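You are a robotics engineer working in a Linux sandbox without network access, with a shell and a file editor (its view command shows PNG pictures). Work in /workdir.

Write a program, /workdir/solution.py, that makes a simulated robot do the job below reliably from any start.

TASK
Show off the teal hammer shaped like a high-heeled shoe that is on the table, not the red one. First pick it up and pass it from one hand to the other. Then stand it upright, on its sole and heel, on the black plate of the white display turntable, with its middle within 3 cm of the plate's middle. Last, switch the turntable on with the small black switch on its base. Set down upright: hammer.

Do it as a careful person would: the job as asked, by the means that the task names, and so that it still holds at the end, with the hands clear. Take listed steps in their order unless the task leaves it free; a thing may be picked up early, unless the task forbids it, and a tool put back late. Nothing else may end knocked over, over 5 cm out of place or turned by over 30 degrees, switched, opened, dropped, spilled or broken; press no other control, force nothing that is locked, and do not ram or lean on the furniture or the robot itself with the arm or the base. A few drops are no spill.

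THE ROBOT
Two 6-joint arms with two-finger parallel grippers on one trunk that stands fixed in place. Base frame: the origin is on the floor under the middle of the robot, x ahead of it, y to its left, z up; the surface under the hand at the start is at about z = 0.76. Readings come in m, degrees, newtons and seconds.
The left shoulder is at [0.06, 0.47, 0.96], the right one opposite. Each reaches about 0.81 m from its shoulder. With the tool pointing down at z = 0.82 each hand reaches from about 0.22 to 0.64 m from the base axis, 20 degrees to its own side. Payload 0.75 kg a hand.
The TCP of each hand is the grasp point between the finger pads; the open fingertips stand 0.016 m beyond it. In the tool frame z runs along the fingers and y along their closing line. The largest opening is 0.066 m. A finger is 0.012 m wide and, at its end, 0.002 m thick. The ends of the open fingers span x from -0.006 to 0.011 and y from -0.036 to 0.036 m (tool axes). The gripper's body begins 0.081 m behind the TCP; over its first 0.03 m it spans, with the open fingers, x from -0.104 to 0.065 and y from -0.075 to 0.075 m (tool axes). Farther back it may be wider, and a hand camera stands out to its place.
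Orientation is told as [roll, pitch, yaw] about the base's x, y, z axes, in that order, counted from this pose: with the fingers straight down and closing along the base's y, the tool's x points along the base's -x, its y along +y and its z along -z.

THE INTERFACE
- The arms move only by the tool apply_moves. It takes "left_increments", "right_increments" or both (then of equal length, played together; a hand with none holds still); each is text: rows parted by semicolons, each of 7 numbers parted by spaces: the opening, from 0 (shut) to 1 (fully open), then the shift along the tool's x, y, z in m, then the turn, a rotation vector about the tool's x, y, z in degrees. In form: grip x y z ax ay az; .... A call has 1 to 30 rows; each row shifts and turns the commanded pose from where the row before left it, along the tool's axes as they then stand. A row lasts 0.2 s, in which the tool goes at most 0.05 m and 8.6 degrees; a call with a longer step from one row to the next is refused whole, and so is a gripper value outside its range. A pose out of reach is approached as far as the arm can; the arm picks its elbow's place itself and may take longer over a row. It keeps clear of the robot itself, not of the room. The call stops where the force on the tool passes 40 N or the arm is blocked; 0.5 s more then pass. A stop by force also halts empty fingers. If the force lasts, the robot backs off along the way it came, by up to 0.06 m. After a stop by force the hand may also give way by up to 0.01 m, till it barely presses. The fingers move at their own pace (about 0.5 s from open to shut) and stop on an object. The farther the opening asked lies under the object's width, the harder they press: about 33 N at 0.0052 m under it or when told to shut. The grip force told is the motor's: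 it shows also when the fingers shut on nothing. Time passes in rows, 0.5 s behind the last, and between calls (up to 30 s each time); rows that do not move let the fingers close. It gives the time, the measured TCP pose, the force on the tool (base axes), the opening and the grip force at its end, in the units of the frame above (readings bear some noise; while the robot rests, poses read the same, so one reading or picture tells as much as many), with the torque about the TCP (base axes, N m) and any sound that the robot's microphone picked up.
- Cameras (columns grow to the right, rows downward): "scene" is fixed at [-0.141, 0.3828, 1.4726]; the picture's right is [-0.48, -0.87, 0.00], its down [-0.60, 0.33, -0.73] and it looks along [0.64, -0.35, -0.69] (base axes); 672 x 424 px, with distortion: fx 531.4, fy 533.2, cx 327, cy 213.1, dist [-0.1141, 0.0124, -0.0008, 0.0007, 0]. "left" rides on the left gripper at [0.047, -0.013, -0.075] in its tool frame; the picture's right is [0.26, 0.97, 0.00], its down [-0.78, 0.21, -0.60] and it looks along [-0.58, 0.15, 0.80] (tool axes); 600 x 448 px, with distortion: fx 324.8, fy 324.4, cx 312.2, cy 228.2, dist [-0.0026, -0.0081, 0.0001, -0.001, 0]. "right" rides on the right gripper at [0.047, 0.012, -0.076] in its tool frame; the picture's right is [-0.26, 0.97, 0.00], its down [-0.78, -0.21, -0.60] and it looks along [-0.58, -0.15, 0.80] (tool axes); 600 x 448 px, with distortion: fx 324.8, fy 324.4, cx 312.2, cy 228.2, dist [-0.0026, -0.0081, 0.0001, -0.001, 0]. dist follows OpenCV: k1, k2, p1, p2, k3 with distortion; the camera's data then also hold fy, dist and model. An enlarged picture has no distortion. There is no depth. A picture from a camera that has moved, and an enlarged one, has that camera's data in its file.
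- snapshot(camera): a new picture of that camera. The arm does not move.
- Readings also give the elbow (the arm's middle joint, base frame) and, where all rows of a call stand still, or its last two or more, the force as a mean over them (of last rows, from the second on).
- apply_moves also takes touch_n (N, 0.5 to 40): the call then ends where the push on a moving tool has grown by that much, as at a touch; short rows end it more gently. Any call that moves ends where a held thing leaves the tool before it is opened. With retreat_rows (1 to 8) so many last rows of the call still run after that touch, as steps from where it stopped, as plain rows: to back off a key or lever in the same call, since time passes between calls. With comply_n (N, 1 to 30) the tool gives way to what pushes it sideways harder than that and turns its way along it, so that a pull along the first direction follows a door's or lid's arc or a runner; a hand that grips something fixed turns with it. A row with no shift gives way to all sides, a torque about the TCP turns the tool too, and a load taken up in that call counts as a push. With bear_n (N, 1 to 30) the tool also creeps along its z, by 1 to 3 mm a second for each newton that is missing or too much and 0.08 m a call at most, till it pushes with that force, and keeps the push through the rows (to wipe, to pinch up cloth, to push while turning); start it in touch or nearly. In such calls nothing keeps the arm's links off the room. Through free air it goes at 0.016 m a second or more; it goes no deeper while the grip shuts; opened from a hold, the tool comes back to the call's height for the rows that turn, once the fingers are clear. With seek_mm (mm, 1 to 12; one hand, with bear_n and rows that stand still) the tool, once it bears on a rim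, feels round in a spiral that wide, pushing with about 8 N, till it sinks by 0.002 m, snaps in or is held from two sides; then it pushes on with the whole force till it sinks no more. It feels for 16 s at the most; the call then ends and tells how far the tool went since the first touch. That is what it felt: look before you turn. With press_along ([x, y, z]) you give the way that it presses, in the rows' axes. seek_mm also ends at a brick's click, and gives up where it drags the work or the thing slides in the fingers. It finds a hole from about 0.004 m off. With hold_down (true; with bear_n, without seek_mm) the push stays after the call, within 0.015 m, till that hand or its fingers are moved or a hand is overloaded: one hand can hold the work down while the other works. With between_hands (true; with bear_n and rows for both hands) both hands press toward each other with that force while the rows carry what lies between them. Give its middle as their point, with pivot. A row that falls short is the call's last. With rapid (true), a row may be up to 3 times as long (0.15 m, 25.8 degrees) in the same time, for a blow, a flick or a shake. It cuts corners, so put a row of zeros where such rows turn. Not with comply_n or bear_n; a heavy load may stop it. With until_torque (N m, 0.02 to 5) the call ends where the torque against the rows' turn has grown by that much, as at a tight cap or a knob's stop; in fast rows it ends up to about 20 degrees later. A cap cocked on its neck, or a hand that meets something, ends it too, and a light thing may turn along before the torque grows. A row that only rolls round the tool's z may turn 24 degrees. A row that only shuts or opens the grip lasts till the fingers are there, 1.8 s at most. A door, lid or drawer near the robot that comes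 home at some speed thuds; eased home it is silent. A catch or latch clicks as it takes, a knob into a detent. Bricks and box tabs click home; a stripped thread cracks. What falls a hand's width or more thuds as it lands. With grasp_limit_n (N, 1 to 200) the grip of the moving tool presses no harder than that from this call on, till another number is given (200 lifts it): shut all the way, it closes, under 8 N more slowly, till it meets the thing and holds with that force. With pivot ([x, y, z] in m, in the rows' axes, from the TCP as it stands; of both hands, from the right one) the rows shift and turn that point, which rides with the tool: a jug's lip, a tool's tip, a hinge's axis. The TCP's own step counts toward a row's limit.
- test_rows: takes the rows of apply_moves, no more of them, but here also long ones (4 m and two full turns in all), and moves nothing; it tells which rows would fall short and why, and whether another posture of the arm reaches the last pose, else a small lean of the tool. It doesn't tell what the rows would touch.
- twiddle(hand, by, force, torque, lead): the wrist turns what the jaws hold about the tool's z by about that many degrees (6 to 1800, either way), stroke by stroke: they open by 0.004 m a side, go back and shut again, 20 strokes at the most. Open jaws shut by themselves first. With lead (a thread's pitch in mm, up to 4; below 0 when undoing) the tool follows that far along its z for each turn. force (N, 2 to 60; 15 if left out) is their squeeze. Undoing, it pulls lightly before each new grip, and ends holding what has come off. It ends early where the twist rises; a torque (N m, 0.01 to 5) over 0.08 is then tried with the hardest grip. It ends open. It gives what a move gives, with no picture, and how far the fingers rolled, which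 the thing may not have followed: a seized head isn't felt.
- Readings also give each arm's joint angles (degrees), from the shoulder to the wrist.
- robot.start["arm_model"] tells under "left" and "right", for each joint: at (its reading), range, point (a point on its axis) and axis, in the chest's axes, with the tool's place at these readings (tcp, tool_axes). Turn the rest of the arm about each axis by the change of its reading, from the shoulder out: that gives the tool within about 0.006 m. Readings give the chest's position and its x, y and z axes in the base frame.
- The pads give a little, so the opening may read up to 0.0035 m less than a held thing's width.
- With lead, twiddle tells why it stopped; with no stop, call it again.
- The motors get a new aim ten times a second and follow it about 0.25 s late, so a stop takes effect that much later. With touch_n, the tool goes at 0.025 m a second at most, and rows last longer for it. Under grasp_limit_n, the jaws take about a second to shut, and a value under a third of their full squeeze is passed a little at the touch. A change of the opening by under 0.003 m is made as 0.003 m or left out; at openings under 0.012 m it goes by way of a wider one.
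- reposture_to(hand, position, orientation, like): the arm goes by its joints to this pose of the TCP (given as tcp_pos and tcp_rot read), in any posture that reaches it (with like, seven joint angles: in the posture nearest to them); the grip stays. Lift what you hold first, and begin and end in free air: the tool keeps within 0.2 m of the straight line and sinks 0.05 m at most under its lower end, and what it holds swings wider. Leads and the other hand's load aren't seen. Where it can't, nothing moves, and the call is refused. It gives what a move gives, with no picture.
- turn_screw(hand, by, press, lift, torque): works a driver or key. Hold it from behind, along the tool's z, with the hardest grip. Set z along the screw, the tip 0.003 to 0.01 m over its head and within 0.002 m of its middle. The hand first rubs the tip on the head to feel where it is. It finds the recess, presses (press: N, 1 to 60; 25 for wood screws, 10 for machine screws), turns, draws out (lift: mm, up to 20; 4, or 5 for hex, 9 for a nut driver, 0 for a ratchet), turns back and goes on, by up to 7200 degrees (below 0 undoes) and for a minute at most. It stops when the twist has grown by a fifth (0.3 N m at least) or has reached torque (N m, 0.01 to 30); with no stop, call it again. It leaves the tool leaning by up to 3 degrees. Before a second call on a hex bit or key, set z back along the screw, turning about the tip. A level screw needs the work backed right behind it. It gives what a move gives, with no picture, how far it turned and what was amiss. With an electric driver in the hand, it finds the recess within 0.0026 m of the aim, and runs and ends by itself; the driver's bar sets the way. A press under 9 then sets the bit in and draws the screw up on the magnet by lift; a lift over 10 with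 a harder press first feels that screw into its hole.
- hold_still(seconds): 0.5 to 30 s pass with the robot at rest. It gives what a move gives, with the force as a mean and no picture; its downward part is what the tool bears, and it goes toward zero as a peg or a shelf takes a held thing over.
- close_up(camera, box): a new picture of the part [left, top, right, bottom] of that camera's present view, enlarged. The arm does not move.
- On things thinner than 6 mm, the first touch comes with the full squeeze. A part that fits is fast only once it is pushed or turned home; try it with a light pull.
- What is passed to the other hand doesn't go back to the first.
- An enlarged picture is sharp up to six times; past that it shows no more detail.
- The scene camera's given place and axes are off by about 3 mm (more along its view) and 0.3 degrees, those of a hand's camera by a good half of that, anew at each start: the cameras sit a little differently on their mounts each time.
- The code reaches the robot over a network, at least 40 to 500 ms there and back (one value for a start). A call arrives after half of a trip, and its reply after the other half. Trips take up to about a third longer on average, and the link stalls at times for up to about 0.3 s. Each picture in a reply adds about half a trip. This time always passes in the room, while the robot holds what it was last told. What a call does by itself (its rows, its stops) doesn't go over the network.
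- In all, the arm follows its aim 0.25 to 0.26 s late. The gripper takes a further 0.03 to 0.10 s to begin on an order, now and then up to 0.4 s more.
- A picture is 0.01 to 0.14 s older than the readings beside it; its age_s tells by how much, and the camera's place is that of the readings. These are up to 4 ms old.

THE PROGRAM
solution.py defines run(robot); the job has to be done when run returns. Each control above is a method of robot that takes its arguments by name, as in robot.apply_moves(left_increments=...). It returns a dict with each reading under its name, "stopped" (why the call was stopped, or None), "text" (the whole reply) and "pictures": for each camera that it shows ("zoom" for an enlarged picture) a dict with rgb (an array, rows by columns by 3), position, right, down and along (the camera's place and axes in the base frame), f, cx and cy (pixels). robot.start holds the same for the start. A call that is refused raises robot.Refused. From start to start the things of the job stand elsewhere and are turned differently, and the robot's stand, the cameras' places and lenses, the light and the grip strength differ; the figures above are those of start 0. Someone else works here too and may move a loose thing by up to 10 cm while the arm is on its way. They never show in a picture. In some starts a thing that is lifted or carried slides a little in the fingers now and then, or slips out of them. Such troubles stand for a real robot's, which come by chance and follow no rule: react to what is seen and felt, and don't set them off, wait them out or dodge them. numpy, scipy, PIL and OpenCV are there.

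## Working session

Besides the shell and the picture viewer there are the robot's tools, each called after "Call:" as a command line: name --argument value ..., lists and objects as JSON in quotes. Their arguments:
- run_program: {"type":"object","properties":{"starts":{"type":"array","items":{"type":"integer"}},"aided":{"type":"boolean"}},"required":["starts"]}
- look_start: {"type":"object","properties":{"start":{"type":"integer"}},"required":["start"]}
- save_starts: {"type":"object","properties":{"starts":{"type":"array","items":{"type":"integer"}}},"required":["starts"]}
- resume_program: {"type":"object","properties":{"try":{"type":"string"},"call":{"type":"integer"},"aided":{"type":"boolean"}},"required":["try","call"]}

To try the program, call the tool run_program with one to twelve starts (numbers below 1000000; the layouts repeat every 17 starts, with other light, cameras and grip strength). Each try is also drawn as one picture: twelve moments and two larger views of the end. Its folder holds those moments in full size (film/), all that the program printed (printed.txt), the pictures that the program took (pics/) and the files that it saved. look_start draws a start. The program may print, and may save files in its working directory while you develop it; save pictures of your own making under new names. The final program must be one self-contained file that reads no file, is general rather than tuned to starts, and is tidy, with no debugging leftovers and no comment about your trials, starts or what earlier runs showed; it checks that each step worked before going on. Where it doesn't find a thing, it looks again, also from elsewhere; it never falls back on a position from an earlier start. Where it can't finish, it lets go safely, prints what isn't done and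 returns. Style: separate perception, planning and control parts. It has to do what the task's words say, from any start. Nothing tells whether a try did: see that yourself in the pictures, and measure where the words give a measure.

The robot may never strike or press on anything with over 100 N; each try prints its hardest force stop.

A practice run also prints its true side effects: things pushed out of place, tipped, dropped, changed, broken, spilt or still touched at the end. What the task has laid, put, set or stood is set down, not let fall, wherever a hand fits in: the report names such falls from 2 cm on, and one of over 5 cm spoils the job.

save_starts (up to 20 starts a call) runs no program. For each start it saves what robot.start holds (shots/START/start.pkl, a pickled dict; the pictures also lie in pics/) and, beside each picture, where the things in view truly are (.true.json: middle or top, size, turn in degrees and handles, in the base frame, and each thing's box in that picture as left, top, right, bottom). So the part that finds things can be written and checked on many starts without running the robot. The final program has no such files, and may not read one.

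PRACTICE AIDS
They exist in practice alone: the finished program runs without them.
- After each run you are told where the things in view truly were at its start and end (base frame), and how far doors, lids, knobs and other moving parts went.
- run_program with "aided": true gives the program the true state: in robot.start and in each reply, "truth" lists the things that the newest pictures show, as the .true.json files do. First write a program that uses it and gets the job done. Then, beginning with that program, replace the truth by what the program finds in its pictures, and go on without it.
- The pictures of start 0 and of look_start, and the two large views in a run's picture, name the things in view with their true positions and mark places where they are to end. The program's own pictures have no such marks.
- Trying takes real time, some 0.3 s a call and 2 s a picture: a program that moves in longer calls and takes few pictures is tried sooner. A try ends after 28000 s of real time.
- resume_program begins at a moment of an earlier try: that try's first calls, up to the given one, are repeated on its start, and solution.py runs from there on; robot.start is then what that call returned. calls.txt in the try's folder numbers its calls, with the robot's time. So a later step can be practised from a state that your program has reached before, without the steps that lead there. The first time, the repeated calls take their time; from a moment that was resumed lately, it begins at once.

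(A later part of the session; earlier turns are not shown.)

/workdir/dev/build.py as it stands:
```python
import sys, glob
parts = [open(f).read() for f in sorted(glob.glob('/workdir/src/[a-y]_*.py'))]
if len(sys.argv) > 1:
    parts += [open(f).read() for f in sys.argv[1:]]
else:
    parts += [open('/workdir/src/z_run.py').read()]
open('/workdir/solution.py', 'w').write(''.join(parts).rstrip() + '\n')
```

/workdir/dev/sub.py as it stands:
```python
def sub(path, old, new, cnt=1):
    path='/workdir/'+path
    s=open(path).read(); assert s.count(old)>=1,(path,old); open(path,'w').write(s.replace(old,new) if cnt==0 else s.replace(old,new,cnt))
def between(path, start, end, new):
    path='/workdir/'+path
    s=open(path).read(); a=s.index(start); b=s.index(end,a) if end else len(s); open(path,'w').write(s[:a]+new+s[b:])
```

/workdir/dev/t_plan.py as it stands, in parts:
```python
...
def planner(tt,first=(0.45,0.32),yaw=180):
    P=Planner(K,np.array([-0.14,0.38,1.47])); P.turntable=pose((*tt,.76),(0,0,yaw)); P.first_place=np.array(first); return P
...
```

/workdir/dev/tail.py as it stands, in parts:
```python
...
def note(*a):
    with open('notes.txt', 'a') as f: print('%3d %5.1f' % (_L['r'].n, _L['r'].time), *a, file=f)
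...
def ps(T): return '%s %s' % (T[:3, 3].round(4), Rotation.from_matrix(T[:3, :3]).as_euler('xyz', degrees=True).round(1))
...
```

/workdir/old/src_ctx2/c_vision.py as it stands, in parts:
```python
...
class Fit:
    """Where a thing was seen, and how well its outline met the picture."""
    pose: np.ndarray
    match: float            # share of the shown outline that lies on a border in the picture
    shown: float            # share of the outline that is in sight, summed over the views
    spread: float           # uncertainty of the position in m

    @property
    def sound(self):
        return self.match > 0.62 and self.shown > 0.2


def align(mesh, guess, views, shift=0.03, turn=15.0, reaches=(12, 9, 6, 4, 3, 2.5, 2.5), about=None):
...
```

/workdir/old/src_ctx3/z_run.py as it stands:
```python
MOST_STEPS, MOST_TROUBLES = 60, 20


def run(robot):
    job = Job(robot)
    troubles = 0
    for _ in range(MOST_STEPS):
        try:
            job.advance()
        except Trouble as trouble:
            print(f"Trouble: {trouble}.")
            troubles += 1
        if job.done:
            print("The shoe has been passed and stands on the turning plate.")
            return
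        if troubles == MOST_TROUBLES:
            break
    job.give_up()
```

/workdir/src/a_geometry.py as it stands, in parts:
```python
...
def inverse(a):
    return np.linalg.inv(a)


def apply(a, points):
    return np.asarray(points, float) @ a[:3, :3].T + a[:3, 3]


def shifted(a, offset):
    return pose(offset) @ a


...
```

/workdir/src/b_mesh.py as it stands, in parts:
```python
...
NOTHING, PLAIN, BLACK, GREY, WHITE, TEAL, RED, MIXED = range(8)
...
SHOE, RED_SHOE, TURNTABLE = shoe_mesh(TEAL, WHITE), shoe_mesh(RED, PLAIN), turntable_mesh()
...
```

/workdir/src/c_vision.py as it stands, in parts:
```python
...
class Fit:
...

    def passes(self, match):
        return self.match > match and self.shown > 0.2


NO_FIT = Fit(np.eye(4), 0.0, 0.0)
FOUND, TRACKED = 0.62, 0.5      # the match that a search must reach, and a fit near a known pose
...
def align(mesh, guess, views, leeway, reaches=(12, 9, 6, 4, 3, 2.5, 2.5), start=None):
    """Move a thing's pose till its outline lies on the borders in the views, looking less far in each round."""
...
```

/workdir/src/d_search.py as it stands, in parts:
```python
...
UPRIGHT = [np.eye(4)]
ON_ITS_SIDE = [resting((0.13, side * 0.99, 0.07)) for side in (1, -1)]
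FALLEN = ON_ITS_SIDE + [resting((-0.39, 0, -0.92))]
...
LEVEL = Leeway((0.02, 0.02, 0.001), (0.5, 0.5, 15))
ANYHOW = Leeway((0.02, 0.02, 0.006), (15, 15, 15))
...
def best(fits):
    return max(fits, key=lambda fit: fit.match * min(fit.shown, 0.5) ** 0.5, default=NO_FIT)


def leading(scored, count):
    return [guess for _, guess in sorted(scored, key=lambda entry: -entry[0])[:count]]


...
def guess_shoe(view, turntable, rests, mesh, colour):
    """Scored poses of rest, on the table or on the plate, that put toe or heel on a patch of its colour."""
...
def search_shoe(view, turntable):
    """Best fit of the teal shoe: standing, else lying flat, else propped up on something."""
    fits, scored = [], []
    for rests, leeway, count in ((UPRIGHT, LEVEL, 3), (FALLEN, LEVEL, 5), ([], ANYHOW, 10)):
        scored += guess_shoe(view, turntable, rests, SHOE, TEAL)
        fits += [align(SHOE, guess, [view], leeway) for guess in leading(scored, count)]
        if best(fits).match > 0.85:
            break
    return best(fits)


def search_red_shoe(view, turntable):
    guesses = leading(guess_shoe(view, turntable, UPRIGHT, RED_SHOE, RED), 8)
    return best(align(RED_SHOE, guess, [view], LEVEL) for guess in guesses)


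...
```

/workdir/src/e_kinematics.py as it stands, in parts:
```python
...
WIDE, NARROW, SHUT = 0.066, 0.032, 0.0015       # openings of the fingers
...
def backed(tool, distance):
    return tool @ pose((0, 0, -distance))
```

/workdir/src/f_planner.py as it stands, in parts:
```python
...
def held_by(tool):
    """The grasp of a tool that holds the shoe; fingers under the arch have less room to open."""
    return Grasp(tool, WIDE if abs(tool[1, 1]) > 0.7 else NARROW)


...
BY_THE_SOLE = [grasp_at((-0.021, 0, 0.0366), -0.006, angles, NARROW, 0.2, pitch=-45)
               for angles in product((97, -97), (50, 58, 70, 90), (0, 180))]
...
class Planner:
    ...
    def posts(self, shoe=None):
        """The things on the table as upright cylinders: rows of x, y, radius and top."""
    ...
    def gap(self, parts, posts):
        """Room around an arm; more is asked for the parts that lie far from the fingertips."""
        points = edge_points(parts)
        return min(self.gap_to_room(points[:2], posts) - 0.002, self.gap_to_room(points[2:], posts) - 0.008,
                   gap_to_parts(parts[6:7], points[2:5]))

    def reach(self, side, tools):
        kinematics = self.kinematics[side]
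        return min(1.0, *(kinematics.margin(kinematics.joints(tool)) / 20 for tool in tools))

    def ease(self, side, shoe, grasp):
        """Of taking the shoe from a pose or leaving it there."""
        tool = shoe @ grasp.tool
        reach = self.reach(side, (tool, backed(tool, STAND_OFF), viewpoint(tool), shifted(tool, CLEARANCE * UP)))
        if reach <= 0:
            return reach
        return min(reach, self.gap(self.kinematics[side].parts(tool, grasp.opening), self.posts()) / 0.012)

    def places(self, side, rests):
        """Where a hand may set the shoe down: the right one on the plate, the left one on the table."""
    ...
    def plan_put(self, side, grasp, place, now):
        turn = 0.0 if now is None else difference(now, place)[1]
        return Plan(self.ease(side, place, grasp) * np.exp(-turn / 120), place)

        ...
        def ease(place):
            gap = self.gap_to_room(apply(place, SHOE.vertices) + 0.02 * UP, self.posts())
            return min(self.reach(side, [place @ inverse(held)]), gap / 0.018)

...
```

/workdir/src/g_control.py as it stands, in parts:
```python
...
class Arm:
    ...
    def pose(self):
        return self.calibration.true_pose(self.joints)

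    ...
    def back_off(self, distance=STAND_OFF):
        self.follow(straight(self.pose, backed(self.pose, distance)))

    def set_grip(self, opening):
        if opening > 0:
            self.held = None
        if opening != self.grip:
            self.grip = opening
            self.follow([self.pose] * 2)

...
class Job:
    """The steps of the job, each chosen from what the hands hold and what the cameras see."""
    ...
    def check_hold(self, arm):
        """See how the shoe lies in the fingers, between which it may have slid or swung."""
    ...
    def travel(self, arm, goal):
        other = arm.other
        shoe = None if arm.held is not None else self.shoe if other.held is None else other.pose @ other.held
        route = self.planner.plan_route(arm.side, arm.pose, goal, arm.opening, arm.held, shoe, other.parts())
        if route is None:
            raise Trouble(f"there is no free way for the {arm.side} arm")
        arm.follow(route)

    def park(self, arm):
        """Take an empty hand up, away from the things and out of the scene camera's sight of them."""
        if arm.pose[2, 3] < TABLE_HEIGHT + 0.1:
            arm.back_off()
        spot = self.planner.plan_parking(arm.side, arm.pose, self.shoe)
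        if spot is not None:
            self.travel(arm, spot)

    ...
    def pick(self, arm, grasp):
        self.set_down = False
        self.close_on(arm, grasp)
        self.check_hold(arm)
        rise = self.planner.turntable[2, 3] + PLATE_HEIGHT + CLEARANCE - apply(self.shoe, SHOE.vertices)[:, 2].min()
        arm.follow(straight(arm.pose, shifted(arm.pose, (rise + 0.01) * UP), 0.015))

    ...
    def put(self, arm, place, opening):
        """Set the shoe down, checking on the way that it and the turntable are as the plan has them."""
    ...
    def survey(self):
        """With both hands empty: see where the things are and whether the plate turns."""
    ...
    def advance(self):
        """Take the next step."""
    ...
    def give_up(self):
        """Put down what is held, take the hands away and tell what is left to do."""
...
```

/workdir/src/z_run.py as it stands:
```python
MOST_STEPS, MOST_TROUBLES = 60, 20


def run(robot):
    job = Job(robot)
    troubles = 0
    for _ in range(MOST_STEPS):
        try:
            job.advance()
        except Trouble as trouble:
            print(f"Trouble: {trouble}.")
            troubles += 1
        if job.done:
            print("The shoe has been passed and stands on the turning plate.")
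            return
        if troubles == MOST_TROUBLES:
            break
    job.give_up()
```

Call:
run_program --starts '[8,1,5,7]' --aided true

```text
start 8: the program ran to its end; ended at 119 s after 110 calls; force stops 0; side effects: none; picture: runs/015_start8/film.png
truly, at the start (base frame, m): shoe hammer middle [0.369, 0.334, 0.798], turned 0.0 degrees; turntable top top [0.47, 0.05, 0.801], turned 180.0 degrees; turntable switch middle [0.375, 0.051, 0.784], turned to -10.0 degrees (shut -10.0, open 10.0); turntable plate middle [0.47, 0.05, 0.797], turned to 0.0 degrees (shut 0.0, open 360.0); display turntable middle [0.45, 0.05, 0.776], turned 180.0 degrees; shoe hammer middle [0.372, -0.21, 0.798], turned 0.0 degrees
truly, at the end (base frame, m): shoe hammer middle [0.482, 0.05, 0.839], turned 10.0 degrees; turntable top top [0.47, 0.05, 0.801], turned 102.0 degrees; turntable switch middle [0.375, 0.05, 0.784], turned to 10.0 degrees (shut -10.0, open 10.0); shoe hammer middle [0.372, -0.21, 0.798], turned 0.0 degrees; stock box lid middle [0.4, -0.476, 0.815], turned -89.0 degrees; stock box middle [0.4, -0.476, 0.79], turned -89.0 degrees; turntable plate middle [0.47, 0.05, 0.797], turned to 281.7 degrees (shut 0.0, open 360.0); display turntable middle [0.45, 0.05, 0.776], turned 180.0 degrees
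truly, parts that move: turntable switch turns from -10 (shut) to 10 (open) degrees: -10 at the start, -10 to 10 on the way, 10 at the end; turntable plate turns from 0 (shut) to 360 (open) degrees: 0 at the start, 0 to 281.7 on the way, 281.7 at the end
done

start 1: the program ran to its end; ended at 130 s after 114 calls; force stops 0; side effects: none; picture: runs/015_start1/film.png
truly, at the start (base frame, m): shoe hammer middle [0.474, 0.321, 0.798], turned 0.0 degrees; turntable top top [0.47, 0.05, 0.801], turned 180.0 degrees; turntable switch middle [0.375, 0.051, 0.784], turned to -10.0 degrees (shut -10.0, open 10.0); turntable plate middle [0.47, 0.05, 0.797], turned to 0.0 degrees (shut 0.0, open 360.0); display turntable middle [0.45, 0.05, 0.776], turned 180.0 degrees; shoe hammer middle [0.435, -0.293, 0.798], turned 0.0 degrees
truly, at the end (base frame, m): shoe hammer middle [0.477, 0.039, 0.839], turned -55.0 degrees; turntable top top [0.47, 0.05, 0.801], turned 47.0 degrees; turntable switch middle [0.375, 0.051, 0.784], turned to 10.0 degrees (shut -10.0, open 10.0); shoe hammer middle [0.435, -0.293, 0.798], turned 0.0 degrees; stock box lid middle [0.4, -0.476, 0.815], turned -89.0 degrees; stock box middle [0.4, -0.476, 0.79], turned -89.0 degrees; turntable plate middle [0.47, 0.05, 0.797], turned to 227.7 degrees (shut 0.0, open 360.0); display turntable middle [0.45, 0.051, 0.776], turned 179.0 degrees
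truly, parts that move: turntable switch turns from -10 (shut) to 10 (open) degrees: -10 at the start, -10 to 10 on the way, 10 at the end; turntable plate turns from 0 (shut) to 360 (open) degrees: 0 at the start, 0 to 227.7 on the way, 227.7 at the end
done

start 5: the program ran to its end; ended at 134 s after 111 calls; force stops 0; side effects: none; picture: runs/015_start5/film.png
truly, at the start (base frame, m): shoe hammer middle [0.391, 0.238, 0.798], turned 0.0 degrees; turntable top top [0.47, 0.1, 0.801], turned 180.0 degrees; turntable switch middle [0.375, 0.101, 0.784], turned to -10.0 degrees (shut -10.0, open 10.0); turntable plate middle [0.47, 0.1, 0.797], turned to 0.0 degrees (shut 0.0, open 360.0); display turntable middle [0.45, 0.1, 0.776], turned 180.0 degrees; shoe hammer middle [0.489, -0.16, 0.798], turned 0.0 degrees
truly, at the end (base frame, m): shoe hammer middle [0.483, 0.093, 0.839], turned -30.0 degrees; turntable switch middle [0.375, 0.1, 0.784], turned to 10.0 degrees (shut -10.0, open 10.0); stock box lid middle [0.4, -0.426, 0.815], turned -89.0 degrees; stock box middle [0.4, -0.426, 0.79], turned -89.0 degrees; shoe hammer middle [0.489, -0.16, 0.798], turned 0.0 degrees
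truly, parts that move: turntable switch turns from -10 (shut) to 10 (open) degrees: -10 at the start, -10 to 10 on the way, 10 at the end; turntable plate turns from 0 (shut) to 360 (open) degrees: 0 at the start, 0 to 41.1 on the way, 41.1 at the end
Trouble: the shoe isn't seen where it was.
done

start 7: the program ran to its end; ended at 159 s after 111 calls; force stops 0; side effects: none; picture: runs/015_start7/film.png
truly, at the start (base frame, m): shoe hammer middle [0.503, 0.266, 0.798], turned 0.0 degrees; turntable top top [0.52, 0.05, 0.801], turned 180.0 degrees; turntable switch middle [0.425, 0.051, 0.784], turned to -10.0 degrees (shut -10.0, open 10.0); turntable plate middle [0.52, 0.05, 0.797], turned to 0.0 degrees (shut 0.0, open 360.0); display turntable middle [0.5, 0.05, 0.776], turned 180.0 degrees; shoe hammer middle [0.485, -0.277, 0.798], turned 0.0 degrees
truly, at the end (base frame, m): shoe hammer middle [0.534, 0.044, 0.839], turned -28.0 degrees; turntable top top [0.52, 0.05, 0.801], turned 93.0 degrees; turntable switch middle [0.425, 0.05, 0.784], turned to 10.0 degrees (shut -10.0, open 10.0); shoe hammer middle [0.485, -0.277, 0.798], turned 0.0 degrees; stock box lid middle [0.45, -0.476, 0.815], turned -89.0 degrees; stock box middle [0.45, -0.476, 0.79], turned -89.0 degrees; turntable plate middle [0.52, 0.05, 0.797], turned to 273.1 degrees (shut 0.0, open 360.0); display turntable middle [0.5, 0.05, 0.776], turned 180.0 degrees
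truly, parts that move: turntable switch turns from -10 (shut) to 10 (open) degrees: -10 at the start, -10 to 10 on the way, 10 at the end; turntable plate turns from 0 (shut) to 360 (open) degrees: 0 at the start, 0 to 273.1 on the way, 273.1 at the end
done
```

```bash
cd /workdir && python3 dev/sum.py 015; grep -v "move\|bias" runs/015_start1/notes.txt | sed -n '18,90p' | cut -c1-200
```

```text
015_start1 7:PICK-l 9:(shoe 0.08) 9:!the shoe isn't seen where it was! 17:PICK-l 41:PICK-l 55:PASS 74:PUT-r 96:SWITCH 114:END
015_start5 7:PICK-l 28:PICK-l 30:(shoe 0.04) 30:!the shoe isn't seen where it was! 40:PICK-l 53:PASS 70:PUT-r 94:SWITCH 111:END
015_start7 7:PICK-l 31:PICK-l 49:PASS 68:PUT-r 94:SWITCH 111:END
015_start8 7:PICK-l 9:(shoe 0.16) 9:!the shoe isn't seen where it was! 17:PICK-l 38:PICK-l 50:PASS 66:PUT-r 89:SWITCH 110:END
 17  20.6 PICK left [-0.031   0.      0.0383] [ 0. 30.  0.] 0.066
 17  20.6   grip left 0.066 0.066
 17  20.6   travel left [0.48 0.36 0.88]
 19  26.1    track shoe m 0.99 sh 1.00 d [ 3.8  5.7 -3.5] [ 0.6 -1.9 -0.1] | belief [0.4917 0.3536 0.798 ] -27.4 0.1 TRUE [0.493, 0.36, 0.798] yaw -27.0 tilt 0
 21  27.5    track shoe m 0.97 sh 0.71 d [ 0.1 -0.3 -0.7] [-0.  -0.2 -0.1] | belief [0.4917 0.3536 0.798 ] -27.4 0.1 TRUE [0.493, 0.36, 0.798] yaw -27.0 tilt 0
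 26  31.0    track shoe m 0.98 sh 0.71 d [0.2 0.1 0.7] [-0. -0. -0.] | belief [0.4917 0.3536 0.798 ] -27.4 0.1 TRUE [0.493, 0.36, 0.798] yaw -27.0 tilt 0
 28  32.4    track shoe m 0.95 sh 0.62 d [-0.2  0.1 -0.5] [-0.  -0.1 -0. ] | belief [0.4917 0.3536 0.798 ] -27.4 0.1 TRUE [0.493, 0.36, 0.798] yaw -27.0 tilt 0
 29  33.8   grip left 0.0 0.0237
 30  33.8    track shoe m 1.00 sh 0.41 d [-0.3  0.3 -0.2] [ 0.4  0.  -0.1] | belief [0.4917 0.3536 0.798 ] -27.4 0.1 TRUE [0.493, 0.36, 0.798] yaw -27.0 tilt 0
 30  33.8    held left None [-0.0297  0.0002  0.0397] [-0.1 29.5 -0.2]
 31  36.1 DROP 52.354392857697505 -39.366237855189254
 31  36.1   travel left [0.427 0.35  0.824]
 33  41.6   grip left 0.066 0.0658
 34  43.0   travel left [0.28 0.3  1.04]
 36  48.0 confirm True
 40  51.0 TURNS False
 41  51.0 FOUND shoe ('[0.4676 0.3387 0.7599] [  0.    0.1 -25.7]', [0.4683, 0.3384, 0.798]) TRUE [0.47, 0.344, 0.798] yaw -26.0 tilt 0
 41  51.0 PICK left [-0.031   0.      0.0383] [ 0. 30.  0.] 0.066
 41  51.0   grip left 0.066 0.0658
 41  51.0   travel left [0.456 0.344 0.88 ]
 43  56.1    track shoe m 0.99 sh 1.00 d [-0.3  0.2  0.3] [ 0.2 -0.  -0. ] | belief [0.4683 0.3384 0.798 ] -25.7 0.1 TRUE [0.47, 0.344, 0.798] yaw -26.0 tilt 0
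 45  57.3    track shoe m 0.99 sh 0.73 d [ 0.3  0.  -0.7] [-0.  -0.1  0. ] | belief [0.4683 0.3384 0.798 ] -25.7 0.1 TRUE [0.47, 0.344, 0.798] yaw -26.0 tilt 0
 49  60.1    track shoe m 0.99 sh 0.70 d [-0.2  0.1  0.6] [-0.1  0.   0. ] | belief [0.4683 0.3384 0.798 ] -25.7 0.1 TRUE [0.47, 0.344, 0.798] yaw -26.0 tilt 0
 51  61.3    track shoe m 0.95 sh 0.60 d [ 0.2  0.3 -0.5] [-0.  -0.1 -0. ] | belief [0.4683 0.3384 0.798 ] -25.7 0.1 TRUE [0.47, 0.344, 0.798] yaw -26.0 tilt 0
 52  62.9   grip left 0.0 0.023
 53  62.9    track shoe m 1.00 sh 0.39 d [-0.3 -0.4  0.1] [ 0.3  0.1 -0.1] | belief [0.4683 0.3384 0.798 ] -25.7 0.1 TRUE [0.469, 0.344, 0.798] yaw -26.0 tilt 0
 53  62.9    held left None [-0.032   0.0002  0.0367] [-0.2 29.8 -0.2]
 55  65.2    track shoe m 0.96 sh 0.40 d [ 0.  -0.2 -0.1] [-0.  -0.1 -0.3] | belief [0.4652 0.3389 0.8863] -25.7 0.9 TRUE [0.467, 0.345, 0.886] yaw -26.0 tilt 0
 55  65.2    held left None [-0.0321  0.0002  0.0369] [-0.2 29.9  0.1]
 55  65.2 PASS 1.0 [0.4678 0.0573 0.8407] [ 0.  0. 80.] [-0.0611  0.      0.0624] [  0. -36.   0.]
 55  65.2   travel left [0.462 0.026 0.878]
 57  71.4    track shoe m 0.89 sh 0.42 d [0.3 4.6 2.3] [ 3.2 -0.8 -0.1] | belief [0.4722 0.0579 0.8859] 79.6 1.5 TRUE [0.476, 0.066, 0.889] yaw 80.0 tilt 5
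 57  71.4    held left None [-0.0369 -0.0004  0.0368] [ 0.  33.2  0.4]
 58  71.4 confirm True
 58  71.4   watch
 59  71.4    track shoe m 0.95 sh 0.84 d [ 4.6 -2.3  3.9] [ 0.5 -0.1  0.2] | belief [0.4725 0.0625 0.8882] 79.5 4.3 TRUE [0.476, 0.066, 0.889] yaw 80.0 tilt 5
 62  74.4   grip right 0.066 0.066
 62  74.4   travel right [ 0.445 -0.069  0.954]
 64  78.7    track shoe m 0.92 sh 0.93 d [-3.8 -0.2  0.5] [0.7 0.1 1. ] | belief [0.4683 0.0582 0.8795] 79.7 0.1 TRUE [0.469, 0.064, 0.88] yaw 80.0 tilt 1
 66  79.8    track shoe m 0.95 sh 0.87 d [-0.3  0.2  0.3] [-0.1  0.   0.2] | belief [0.4683 0.0582 0.8795] 79.7 0.1 TRUE [0.469, 0.064, 0.881] yaw 80.0 tilt 1
 68  81.0    track shoe m 0.96 sh 0.85 d [0.1 0.2 0.5] [-0.   0.   0.1] | belief [0.4683 0.0582 0.8795] 79.7 0.1 TRUE [0.469, 0.064, 0.881] yaw 80.0 tilt 1
 70  82.2    track shoe m 0.91 sh 0.86 d [ 0.1 -0.   1.1] [ 0.3 -0.2  0. ] | belief [0.4683 0.0582 0.8795] 79.7 0.1 TRUE [0.469, 0.064, 0.882] yaw 80.0 tilt 1
 71  83.8   grip right 0.0 0.0285
 72  85.0   grip left 0.066 0.066
 74  86.4    track shoe m 0.89 sh 0.76 d [1.  0.6 3.1] [ 1.2 -0.8  0.2] | belief [0.4681 0.0572 0.8741] 79.8 0.6 TRUE [0.47, 0.064, 0.877] yaw 80.0 tilt 1
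 74  86.4    held right None [-0.0592  0.0007  0.0598] [  0.7 -34.4  -0.6]
 74  86.4 PUT right [0.4678 0.0573 0.8007] [ 0.  0. 80.]
 74  86.4   travel right [ 0.457 -0.001  0.9  ]
 76  87.9    track shoe m 0.88 sh 0.75 d [ 0.2  0.6 -1.3] [-0.8  0.2 -0.1] | belief [0.4672 0.0561 0.877 ] 80.1 0.2 TRUE [0.468, 0.062, 0.877] yaw 80.0 tilt 1
 76  87.9    held right None [-0.0601  0.0008  0.0603] [  0.6 -35.2  -0.5]
 76  87.9   watch
 77  87.9    track tt m 1.00 sh 0.56 d [5.8 0.5 5.4] [ 0.1 -0.5  0.2]
 78  87.9    track shoe m 0.97 sh 1.40 d [-2.7  1.1 -0.6] [-1.  -0.2  0.1] | belief [0.4675 0.0567 0.8757] 80.0 1.0 TRUE [0.468, 0.063, 0.877] yaw 80.0 tilt 1
 80  89.6 confirm True
 81  89.6    track shoe m 0.86 sh 0.77 d [-0.5 -0.4  1. ] [ 0.7 -0.2  0.2] | belief [0.4659 0.0591 0.8588] 80.2 0.2 TRUE [0.47, 0.063, 0.86] yaw 80.0 tilt 0
 81  89.6    held right None [-0.0594  0.0005  0.06  ] [  0.8 -34.5  -0.7]
 81  89.6   watch
 82  89.6    track tt m 0.92 sh 0.55 d [ 0. -0.  0.] [ 0.   0.1 -0. ]
 83  89.6    track shoe m 0.96 sh 1.47 d [ 1.5 -0.7 -3.1] [-0.5 -0.4 -0.4] | belief [0.4654 0.0588 0.8598] 80.4 0.6 TRUE [0.471, 0.063, 0.858] yaw 80.0 tilt 0
 84  91.3   lower right
 86  93.7   bears at [0.4698 0.0577 0.7982] [-0.2 -0.5 79.7]
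 87  95.7   grip right 0.066 0.0655
 88  97.3   travel left [0.28 0.3  1.04]
 89 101.7   travel right [ 0.28 -0.3   1.04]
 91 105.9 confirm True
 95 108.9 TURNS False
 96 108.9 FOUND shoe ('[0.4709 0.0575 0.8009] [-0.1 -0.  79.2]', [0.471, 0.0581, 0.8389]) TRUE [0.473, 0.063, 0.839] yaw 80.0 tilt 0
 96 108.9 SWITCH True
 97 111.0   grip left 0.0 0.0
 97 111.0   travel left [0.333 0.035 0.881]
100 116.5    track tt m 1.00 sh 0.75 d [ 1.5 -1.2  2.2] [ 0.2 -1.1 -0.1]
102 117.7    track tt m 0.96 sh 0.53 d [0.6 0.1 1.5] [-0.4 -0.2  0.2]
104 118.7    track tt m 0.99 sh 0.46 d [0.4 0.  0.5] [-0.2 -0.   0. ]
```

```bash
cd /workdir && for s in 5 7 8; do grep  "DROP\|FOUND shoe\|PICK\|PASS\|grip .* 0.0 " runs/015_start$s/notes.txt | cut -c1-200; echo; done
```

```text
  6   0.0 FOUND shoe ('[0.3839 0.239  0.7614] [ 0.1  0.3 -0.3]', [0.3848, 0.2389, 0.7994]) TRUE [0.391, 0.238, 0.798] yaw 0.0 tilt 0
  7   8.2 PICK left [-0.031   0.      0.0383] [ 0. 30.  0.] 0.066
 16  17.3   grip left 0.0 0.0232
 18  19.6 DROP -50.61076451958125 -13.522609407932073
 28  34.6 FOUND shoe ('[0.4032 0.3232 0.7614] [  0.1   0.3 -25.2]', [0.4039, 0.3228, 0.7994]) TRUE [0.41, 0.323, 0.798] yaw -25.0 tilt 0
 28  34.6 PICK left [-0.031   0.      0.0383] [ 0. 30.  0.] 0.066
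 40  48.3 FOUND shoe ('[0.4415 0.3702 0.7601] [ -3.3  -4.5 -54. ]', [0.442, 0.3734, 0.798]) TRUE [0.45, 0.371, 0.798] yaw -55.0 tilt 0
 40  48.3 PICK left [-0.031   0.      0.0383] [ 0. 30.  0.] 0.066
 50  62.2   grip left 0.0 0.0232
 53  64.6 PASS 0.95 [0.4712 0.1123 0.8424] [ 0.  0. 60.] [-0.0611  0.      0.0624] [  0. -36.   0.]
 67  81.9   grip right 0.0 0.0288
 94 110.7 FOUND shoe ('[0.4663 0.117  0.8023] [ 0.   0.  70.7]', [0.4666, 0.1177, 0.8403]) TRUE [0.475, 0.114, 0.839] yaw 71.0 tilt 0
 95 112.8   grip left 0.0 0.0
111 133.2 FOUND shoe ('[0.4743 0.0952 0.8025] [  0.1   0.3 -32.4]', [0.4751, 0.0947, 0.8405]) TRUE [0.483, 0.093, 0.839] yaw -32.0 tilt 0

  6   0.0 FOUND shoe ('[0.5013 0.2691 0.7607] [-0.   0.1 -0.2]', [0.502, 0.2691, 0.7988]) TRUE [0.503, 0.266, 0.798] yaw 0.0 tilt 0
  7   8.0 PICK left [-0.0298  0.      0.0383] [ 0. 22.  0.] 0.066
 19  21.9   grip left 0.0 0.0238
 21  24.7 DROP -46.820441732966586 59.26974359771313
 31  41.4 FOUND shoe ('[0.4802 0.2846 0.7808] [86.  -7.4 41.5]', [0.5056, 0.2564, 0.7835]) TRUE [0.508, 0.251, 0.782] yaw 41.0 tilt 86
 31  41.4 PICK left [-0.018   0.006   0.0346] [-83.  45.   0.] 0.032
 46  61.1   grip left 0.0 0.0057
 49  63.8 PASS 0.88 [0.5209 0.0644 0.8417] [ 0.  0. 70.] [-0.0611  0.      0.0624] [  0. -36.   0.]
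 65  93.8   grip right 0.0 0.029
 94 133.4 FOUND shoe ('[0.5255 0.0676 0.8019] [ 0.   0.1 59.8]', [0.5259, 0.0682, 0.8399]) TRUE [0.527, 0.064, 0.839] yaw 60.0 tilt 0
 95 136.2   grip left 0.0 0.0
111 157.3 FOUND shoe ('[0.5323 0.0463 0.8018] [  0.1   0.1 -34.4]', [0.5329, 0.0459, 0.8399]) TRUE [0.533, 0.043, 0.839] yaw -33.0 tilt 0

  6   0.0 FOUND shoe ('[0.3694 0.3296 0.76  ] [-0.  -0.1 -0.2]', [0.37, 0.3296, 0.7981]) TRUE [0.369, 0.334, 0.798] yaw 0.0 tilt 0
  7   8.3 PICK left [-0.031   0.      0.0383] [ 0. 30.  0.] 0.066
 17  18.3 FOUND shoe ('[0.3252 0.3726 0.7602] [  0.1  -0.  -22.5]', [0.3257, 0.3723, 0.7982]) TRUE [0.324, 0.376, 0.798] yaw -22.0 tilt 0
 17  18.3 PICK left [-0.031   0.      0.0383] [ 0. 30.  0.] 0.066
 26  26.9   grip left 0.0 0.0238
 28  29.1 DROP 47.34324363372662 -19.762132112545537
 38  42.2 FOUND shoe ('[0.3834 0.3656 0.7603] [  0.1  -0.1 -14.7]', [0.384, 0.3654, 0.7983]) TRUE [0.383, 0.37, 0.798] yaw -14.0 tilt 0
 38  42.2 PICK left [-0.031   0.      0.0383] [ 0. 30.  0.] 0.066
 47  51.3   grip left 0.0 0.0234
 50  53.6 PASS 0.99 [0.4688 0.0531 0.841 ] [ 0.  0. 90.] [-0.0611  0.      0.0624] [  0. -36.   0.]
 63  70.0   grip right 0.0 0.029
 89  95.5 FOUND shoe ('[0.4687 0.0558 0.8012] [-0.   0.2 89.7]', [0.4687, 0.0566, 0.8393]) TRUE [0.47, 0.062, 0.839] yaw 90.0 tilt 0
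 90  97.3   grip left 0.0 0.0
110 118.2 FOUND shoe ('[0.4803 0.0437 0.8011] [-0.   0.   5.9]', [0.4809, 0.0438, 0.8391]) TRUE [0.482, 0.05, 0.839] yaw 8.0 tilt 0
```

```bash
cd /workdir && python3 - <<'E'
import sys; sys.path.insert(0,'dev')
from sub import *
sub('src/c_vision.py','''    def passes(self, match):''','''    @property
    def merit(self):
        return self.match * min(2 * self.shown, 1.0) ** 0.5

    def passes(self, match):''')
sub('src/d_search.py','key=lambda fit: fit.match * min(fit.shown, 0.5) ** 0.5,','key=lambda fit: fit.merit,')
between('src/d_search.py','    fits, scored = [], []','def search_red_shoe','''    fit, scored = NO_FIT, []
    for rests, leeway, count in ((UPRIGHT, LEVEL, 3), (FALLEN, LEVEL, 5), ([], ANYHOW, 10)):
        scored += guess_shoe(view, turntable, rests, SHOE, TEAL)
        rival = best(align(SHOE, guess, [view], leeway) for guess in leading(scored, count))
        if rival.merit > fit.merit + 0.05:
            fit = rival
        if fit.match > 0.85:
            break
    return fit


''')
E
cat > dev/drop.py <<'E'
# test only: let the shoe fall once, tilted, then go on with the job
DROP_SIDE = 'left'
def _drop_setup(job, robot):
    rng = np.random.default_rng(int(abs(robot.start['left_tcp_pos'][0]) * 1e4 + abs(robot.start['pictures']['scene']['position'][0]) * 1e4))
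    L = job.left if DROP_SIDE == 'left' else job.right
    while L.held is None:
        try: job.advance()
        except Trouble: pass
    if L is job.right: job.park(job.left)
    S = L.pose @ L.held; T = job.planner.turntable
    sign = rng.choice([-1, 1])
    for k in range(2000):
        roll = sign * rng.uniform(65, 80); yaw = rng.uniform(-180, 180)
        at = (np.clip(S[0, 3], 0.38, 0.47), max(S[1, 3], T[1, 3] + 0.22), 0.812) if L is job.left else (T[0, 3] + rng.uniform(-.02, .02), T[1, 3] + rng.uniform(-.02, .02), 0.85)
        G = pose(at, (0, 0, yaw)) @ pose(turn=(roll, 0, 0)); G = shifted(G, [*(np.array(at) - apply(G, SHOE.middle))[:2], 0])
        tool = G @ inverse(L.held)
        if job.planner.reach(L.side, [tool, backed(tool, 0.08)]) > 0.3 and job.planner.gap(L.kinematics.parts(tool, WIDE), job.planner.posts()) > 0.005: break
    note('DROP', roll, yaw, k)
    job.travel(L, tool); L.set_grip(WIDE); L.back_off()
def run(robot):
    job = Job(robot); _drop_setup(job, robot)
    for _ in range(16):
        try: job.advance()
        except Trouble as trouble: print(f"Trouble: {trouble}.")
        if job.done: print('done'); return
    job.give_up()
E
sed "s/DROP_SIDE = 'left'/DROP_SIDE = 'right'/" dev/drop.py > dev/dropr.py
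python3 dev/build.py dev/drop.py dev/tail.py
```

```text
(no output)
```

Call:
run_program --starts '[8,0,2,9,11]' --aided true

```text
start 8: the program ran to its end; ended at 116 s after 97 calls; force stops 0; side effects: none; picture: runs/016_start8/film.png
truly, at the start (base frame, m): shoe hammer middle [0.369, 0.334, 0.798], turned 0.0 degrees; turntable top top [0.47, 0.05, 0.801], turned 180.0 degrees; turntable switch middle [0.375, 0.051, 0.784], turned to -10.0 degrees (shut -10.0, open 10.0); turntable plate middle [0.47, 0.05, 0.797], turned to 0.0 degrees (shut 0.0, open 360.0); display turntable middle [0.45, 0.05, 0.776], turned 180.0 degrees; shoe hammer middle [0.372, -0.21, 0.798], turned 0.0 degrees
truly, at the end (base frame, m): shoe hammer middle [0.48, 0.041, 0.839], turned -36.0 degrees; turntable top top [0.47, 0.051, 0.801], turned 54.0 degrees; turntable switch middle [0.375, 0.051, 0.784], turned to 10.0 degrees (shut -10.0, open 10.0); shoe hammer middle [0.372, -0.21, 0.798], turned 0.0 degrees; stock box lid middle [0.4, -0.476, 0.815], turned -89.0 degrees; stock box middle [0.4, -0.476, 0.79], turned -89.0 degrees; turntable plate middle [0.47, 0.051, 0.797], turned to 235.3 degrees (shut 0.0, open 360.0); display turntable middle [0.45, 0.051, 0.776], turned 179.0 degrees
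truly, parts that move: turntable switch turns from -10 (shut) to 10 (open) degrees: -10 at the start, -10 to 10 on the way, 10 at the end; turntable plate turns from 0 (shut) to 360 (open) degrees: 0 at the start, 0 to 235.3 on the way, 235.3 at the end
done

start 0: the program ran to its end; ended at 179 s after 112 calls; force stops 0; side effects: none; picture: runs/016_start0/film.png
truly, at the start (base frame, m): shoe hammer middle [0.384, 0.336, 0.798], turned 0.0 degrees; turntable top top [0.47, 0.1, 0.801], turned 180.0 degrees; turntable switch middle [0.375, 0.101, 0.784], turned to -10.0 degrees (shut -10.0, open 10.0); turntable plate middle [0.47, 0.1, 0.797], turned to 0.0 degrees (shut 0.0, open 360.0); display turntable middle [0.45, 0.1, 0.776], turned 180.0 degrees; shoe hammer middle [0.435, -0.24, 0.798], turned 0.0 degrees; stock box lid middle [0.4, -0.426, 0.815], turned -89.0 degrees
truly, at the end (base frame, m): shoe hammer middle [0.48, 0.111, 0.839], turned 44.0 degrees; turntable top top [0.469, 0.101, 0.801], turned 155.0 degrees; turntable switch middle [0.374, 0.101, 0.784], turned to 10.0 degrees (shut -10.0, open 10.0); stock box lid middle [0.4, -0.426, 0.815], turned -89.0 degrees; shoe hammer middle [0.435, -0.24, 0.798], turned 0.0 degrees; stock box middle [0.4, -0.426, 0.79], turned -89.0 degrees
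truly, parts that move: turntable switch turns from -10 (shut) to 10 (open) degrees: -10 at the start, -10 to 10 on the way, 10 at the end; turntable plate turns from 0 (shut) to 360 (open) degrees: 0 at the start, 0 to 41.6 on the way, 41.6 at the end
done

start 2: the program ran to its end; ended at 118 s after 99 calls; force stops 0; side effects: none; picture: runs/016_start2/film.png
truly, at the start (base frame, m): shoe hammer middle [0.399, 0.331, 0.798], turned 0.0 degrees; turntable top top [0.47, 0.15, 0.801], turned 180.0 degrees; turntable switch middle [0.375, 0.151, 0.784], turned to -10.0 degrees (shut -10.0, open 10.0); shoe hammer middle [0.487, -0.11, 0.798], turned 0.0 degrees; turntable plate middle [0.47, 0.15, 0.797], turned to 0.0 degrees (shut 0.0, open 360.0); display turntable middle [0.45, 0.15, 0.776], turned 180.0 degrees; stock box lid middle [0.4, -0.376, 0.815], turned -89.0 degrees; stock box middle [0.4, -0.376, 0.79], turned -89.0 degrees
truly, at the end (base frame, m): shoe hammer middle [0.465, 0.137, 0.839], turned -118.0 degrees; turntable top top [0.47, 0.151, 0.801], turned 12.0 degrees; turntable switch middle [0.375, 0.151, 0.784], turned to 10.0 degrees (shut -10.0, open 10.0); stock box lid middle [0.4, -0.376, 0.815], turned -89.0 degrees; stock box middle [0.4, -0.376, 0.79], turned -89.0 degrees; turntable plate middle [0.47, 0.151, 0.797], turned to 192.4 degrees (shut 0.0, open 360.0); shoe hammer middle [0.487, -0.11, 0.798], turned 0.0 degrees; display turntable middle [0.45, 0.151, 0.776], turned 179.0 degrees
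truly, parts that move: turntable switch turns from -10 (shut) to 10 (open) degrees: -10 at the start, -10 to 10 on the way, 10 at the end; turntable plate turns from 0 (shut) to 360 (open) degrees: 0 at the start, 0 to 192.4 on the way, 192.4 at the end
done

start 9: the program ran to its end; ended at 160 s after 124 calls; force stops 0; side effects: none; picture: runs/016_start9/film.png
truly, at the start (base frame, m): shoe hammer middle [0.394, 0.186, 0.798], turned 0.0 degrees; turntable top top [0.47, 0.05, 0.801], turned 180.0 degrees; turntable switch middle [0.375, 0.051, 0.784], turned to -10.0 degrees (shut -10.0, open 10.0); turntable plate middle [0.47, 0.05, 0.797], turned to 0.0 degrees (shut 0.0, open 360.0); display turntable middle [0.45, 0.05, 0.776], turned 180.0 degrees; shoe hammer middle [0.397, -0.21, 0.798], turned 0.0 degrees
truly, at the end (base frame, m): shoe hammer middle [0.482, 0.05, 0.839], turned 18.0 degrees; turntable top top [0.47, 0.05, 0.801], turned 123.0 degrees; turntable switch middle [0.375, 0.05, 0.784], turned to 10.0 degrees (shut -10.0, open 10.0); shoe hammer middle [0.397, -0.21, 0.798], turned 0.0 degrees; stock box lid middle [0.4, -0.476, 0.815], turned -89.0 degrees; stock box middle [0.4, -0.476, 0.79], turned -89.0 degrees; turntable plate middle [0.47, 0.05, 0.797], turned to 302.9 degrees (shut 0.0, open 360.0); display turntable middle [0.45, 0.05, 0.776], turned 180.0 degrees
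truly, parts that move: turntable switch turns from -10 (shut) to 10 (open) degrees: -10 at the start, -10 to 10 on the way, 10 at the end; turntable plate turns from 0 (shut) to 360 (open) degrees: 0 at the start, 0 to 302.9 on the way, 302.9 at the end
done

start 11: the program ran to its end; ended at 140 s after 108 calls; force stops 0; side effects: none; picture: runs/016_start11/film.png
truly, at the start (base frame, m): shoe hammer middle [0.462, 0.32, 0.798], turned 0.0 degrees; turntable top top [0.47, 0.05, 0.801], turned 180.0 degrees; turntable switch middle [0.375, 0.051, 0.784], turned to -10.0 degrees (shut -10.0, open 10.0); shoe hammer middle [0.435, -0.128, 0.798], turned 0.0 degrees; turntable plate middle [0.47, 0.05, 0.797], turned to 0.0 degrees (shut 0.0, open 360.0); display turntable middle [0.45, 0.05, 0.776], turned 180.0 degrees
truly, at the end (base frame, m): shoe hammer middle [0.485, 0.05, 0.839], turned -4.0 degrees; turntable top top [0.47, 0.051, 0.801], turned 97.0 degrees; turntable switch middle [0.375, 0.051, 0.784], turned to 10.0 degrees (shut -10.0, open 10.0); stock box lid middle [0.4, -0.476, 0.815], turned -89.0 degrees; shoe hammer middle [0.435, -0.128, 0.798], turned 0.0 degrees; stock box middle [0.4, -0.476, 0.79], turned -89.0 degrees
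truly, parts that move: turntable switch turns from -10 (shut) to 10 (open) degrees: -10 at the start, -10 to 10 on the way, 10 at the end; turntable plate turns from 0 (shut) to 360 (open) degrees: 0 at the start, -0.1 to 41 on the way, 41 at the end
done
```

```bash
cd /workdir && python3 dev/sum.py 016; for s in runs/016*; do grep  "DROP\|FOUND shoe\|PICK\|PUT\|PASS\|grip .* 0.0 0.0[0-9]" $s/notes.txt | sed -n '/DROP/,$p' | cut -c1-170; echo; done
```

```text
016_start0 7:PICK-l 9:(shoe 0.10) 9:!the shoe isn't seen where it was! 17:PICK-l 39:PICK-l 51:PASS 71:PUT-r 95:SWITCH 112:END
016_start11 7:PICK-l 9:(shoe 0.15) 9:!the shoe isn't seen where it was! 19:PICK-l 40:PICK-l 52:PASS 68:PUT-r 91:SWITCH 108:END
016_start2 7:PICK-l 30:PICK-l 42:PASS 58:PUT-r 82:SWITCH 99:END
016_start8 7:PICK-l 29:PICK-l 41:PASS 58:PUT-r 80:SWITCH 97:END
016_start9 7:PICK-l 9:(shoe 0.14) 9:!the shoe isn't seen where it was! 17:PICK-l 46:PICK-l 59:PASS 78:PUT-r 81:(tt 0.00) 102:SWITCH 124:END
 28  44.3 DROP -70.69944100192869 37.36803385872642 9
 39  64.5 FOUND shoe ('[0.4066 0.2933 0.7582] [ 0.  -0.1 34.2]', [0.4071, 0.2936, 0.7962]) TRUE [0.4, 0.294, 0.798] yaw 34.0 tilt 0
 39  64.5 PICK left [-0.031   0.      0.0383] [ 0. 30.  0.] 0.066
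 48  79.5   grip left 0.0 0.0233
 51  82.7 PASS 0.91 [0.486  0.1089 0.839 ] [ 0.  0. 60.] [-0.0611  0.      0.0624] [  0. -36.   0.]
 68 108.5   grip right 0.0 0.0287
 71 112.0 PUT right [0.4839 0.1099 0.799 ] [ 0.  0. 70.]
 95 147.9 FOUND shoe ('[0.4807 0.1123 0.7992] [-0.  -0.  70.4]', [0.4809, 0.1129, 0.8372]) TRUE [0.475, 0.114, 0.839] yaw 70.0 tilt 0
112 176.6 FOUND shoe ('[0.4875 0.1073 0.7991] [ 0.  -0.  33.7]', [0.488, 0.1077, 0.8372]) TRUE [0.481, 0.109, 0.839] yaw 35.0 tilt 0

 30  36.7 DROP 66.39107260569281 -20.118608345461467 1
 40  53.3 FOUND shoe ('[0.4073 0.3867 0.7597] [-0.   0.1 -6.1]', [0.4081, 0.3866, 0.7978]) TRUE [0.411, 0.381, 0.798] yaw -6.0 tilt 0
 40  53.3 PICK left [-0.031   0.      0.0383] [ 0. 30.  0.] 0.066
 49  64.7   grip left 0.0 0.0236
 52  67.2 PASS 1.0 [0.4717 0.0684 0.8407] [ 0.  0. 80.] [-0.0611  0.      0.0624] [  0. -36.   0.]
 65  84.8   grip right 0.0 0.0288
 68  87.9 PUT right [0.4717 0.0684 0.8007] [ 0.  0. 80.]
 91 114.0 FOUND shoe ('[0.4691 0.0715 0.8007] [ 0.1  0.1 79.8]', [0.4692, 0.0722, 0.8388]) TRUE [0.473, 0.065, 0.839] yaw 79.0 tilt 0
108 138.6 FOUND shoe ('[0.4815 0.0549 0.8008] [ 0.1  0.2 -9.1]', [0.4822, 0.0547, 0.8388]) TRUE [0.485, 0.049, 0.839] yaw -8.0 tilt 0

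 18  18.5 DROP -67.04374342283832 128.53545434892862 4
 30  45.2 FOUND shoe ('[0.4147 0.3961 0.7579] [ -0.    0.2 116.3]', [0.4144, 0.3968, 0.7959]) TRUE [0.412, 0.399, 0.798] yaw 116.0 tilt 0
 30  45.2 PICK left [-0.031   0.      0.0383] [ 0. 30.  0.] 0.066
 39  57.3   grip left 0.0 0.0231
 42  59.5 PASS 0.58 [0.4785 0.156  0.8389] [ 0.  0. 50.] [-0.0607  0.      0.0631] [  0. -42.   0.]
 55  74.3   grip right 0.0 0.0292
 58  77.0 PUT right [0.4785 0.156  0.7989] [ 0.  0. 50.]
 82 101.0 FOUND shoe ('[0.4784 0.1592 0.7991] [ 0.  -0.  50.1]', [0.4789, 0.1596, 0.8371]) TRUE [0.477, 0.162, 0.839] yaw 51.0 tilt 0
 99 118.0 FOUND shoe ('[0.4663 0.1343 0.799 ] [   0.2   -0.  -120.2]', [0.4659, 0.1338, 0.837]) TRUE [0.465, 0.137, 0.839] yaw -120.0 tilt 0

 18  17.7 DROP 67.34324363372662 -73.61392682656701 0
 29  35.2 FOUND shoe ('[0.4122 0.3312 0.7601] [  0.2  -0.1 -60.5]', [0.4124, 0.3306, 0.7982]) TRUE [0.412, 0.336, 0.798] yaw -60.0 tilt 0
 29  35.2 PICK left [-0.031   0.      0.0383] [ 0. 30.  0.] 0.066
 38  45.5   grip left 0.0 0.0238
 41  47.7 PASS 0.99 [0.4688 0.0531 0.841 ] [ 0.  0. 90.] [-0.0611  0.      0.0624] [  0. -36.   0.]
 55  70.6   grip right 0.0 0.0287
 58  73.8 PUT right [0.4688 0.0531 0.801 ] [ 0.  0. 90.]
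 80  95.3 FOUND shoe ('[0.47   0.0573 0.8012] [-0.   0.2 89.8]', [0.47, 0.0581, 0.8393]) TRUE [0.472, 0.063, 0.839] yaw 90.0 tilt 0
 97 115.3 FOUND shoe ('[0.4773 0.0349 0.8011] [  0.1   0.  -40.1]', [0.4777, 0.0344, 0.8392]) TRUE [0.48, 0.041, 0.839] yaw -37.0 tilt 0

 33  37.1 DROP 68.32136708100137 166.71677211972252 1
 46  62.8 FOUND shoe ('[0.4572 0.2478 0.7614] [   0.2    0.1 -178.5]', [0.4565, 0.2479, 0.7994]) TRUE [0.452, 0.251, 0.798] yaw -179.0 tilt 0
 46  62.8 PICK left [-0.0298  0.      0.0383] [ 0. 22.  0.] 0.066
 56  76.3   grip left 0.0 0.0231
 59  78.6 PASS 0.92 [0.4707 0.0598 0.8423] [ 0.  0. 90.] [-0.0611  0.      0.0624] [  0. -36.   0.]
 75 109.0   grip right 0.0 0.0296
 78 111.8 PUT right [0.4729 0.0596 0.8023] [ 0.  0. 80.]
102 135.9 FOUND shoe ('[0.4785 0.0592 0.8026] [-0.1  0.1 77.7]', [0.4786, 0.06, 0.8406]) TRUE [0.474, 0.061, 0.839] yaw 78.0 tilt 0
124 159.8 FOUND shoe ('[0.4862 0.0476 0.8026] [-0.   0.2 14.4]', [0.487, 0.0478, 0.8406]) TRUE [0.482, 0.05, 0.839] yaw 16.0 tilt 0
```

```bash
cd /workdir && cat > dev/lay.py <<'E'
# test only: lay the shoe on its side first, then go on with the job
def _lay_setup(job, robot):
    rng = np.random.default_rng(int(abs(robot.start['left_tcp_pos'][0]) * 1e4 + abs(robot.start['pictures']['scene']['position'][0]) * 1e4))
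    L, P = job.left, job.planner
    for _ in range(6):
        try:
            job.survey()
            e, g = max(((P.ease('left', job.shoe, g), g) for g in BY_THE_SOLE), key=lambda x: x[0])
            note('SETUP ease', e)
            if e <= 0: return
            job.park(job.right); job.pick(L, g); break
        except Trouble: pass
    job.check_hold(L); g = held_by(inverse(L.held))
    plans = [p for p in (P.plan_put('left', g, place, None) for place in P.places('left', ON_ITS_SIDE)) if p.ease > 0]
    place = plans[rng.integers(len(plans))].shoe
    while L.held is not None: job.put(L, place, g.opening)
    note('DROP laid', ps(place))
def run(robot):
    job = Job(robot); _lay_setup(job, robot)
    for _ in range(16):
        try: job.advance()
        except Trouble as trouble: print(f"Trouble: {trouble}.")
        if job.done: print('done'); return
    job.give_up()
E
python3 dev/build.py dev/lay.py dev/tail.py; cat > dev/after.sh <<'E'
python3 /workdir/dev/sum.py $1; for s in /workdir/runs/$1*; do basename $s; grep  "SETUP\|DROP\|FOUND shoe\|PICK\|PUT\|PASS\|grip .* 0.0 0.0[0-9]" $s/notes.txt | sed -n '/SETUP\|DROP/,/PASS/p' | cut -c1-170; echo; done
E
```

```text
(no output)
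```

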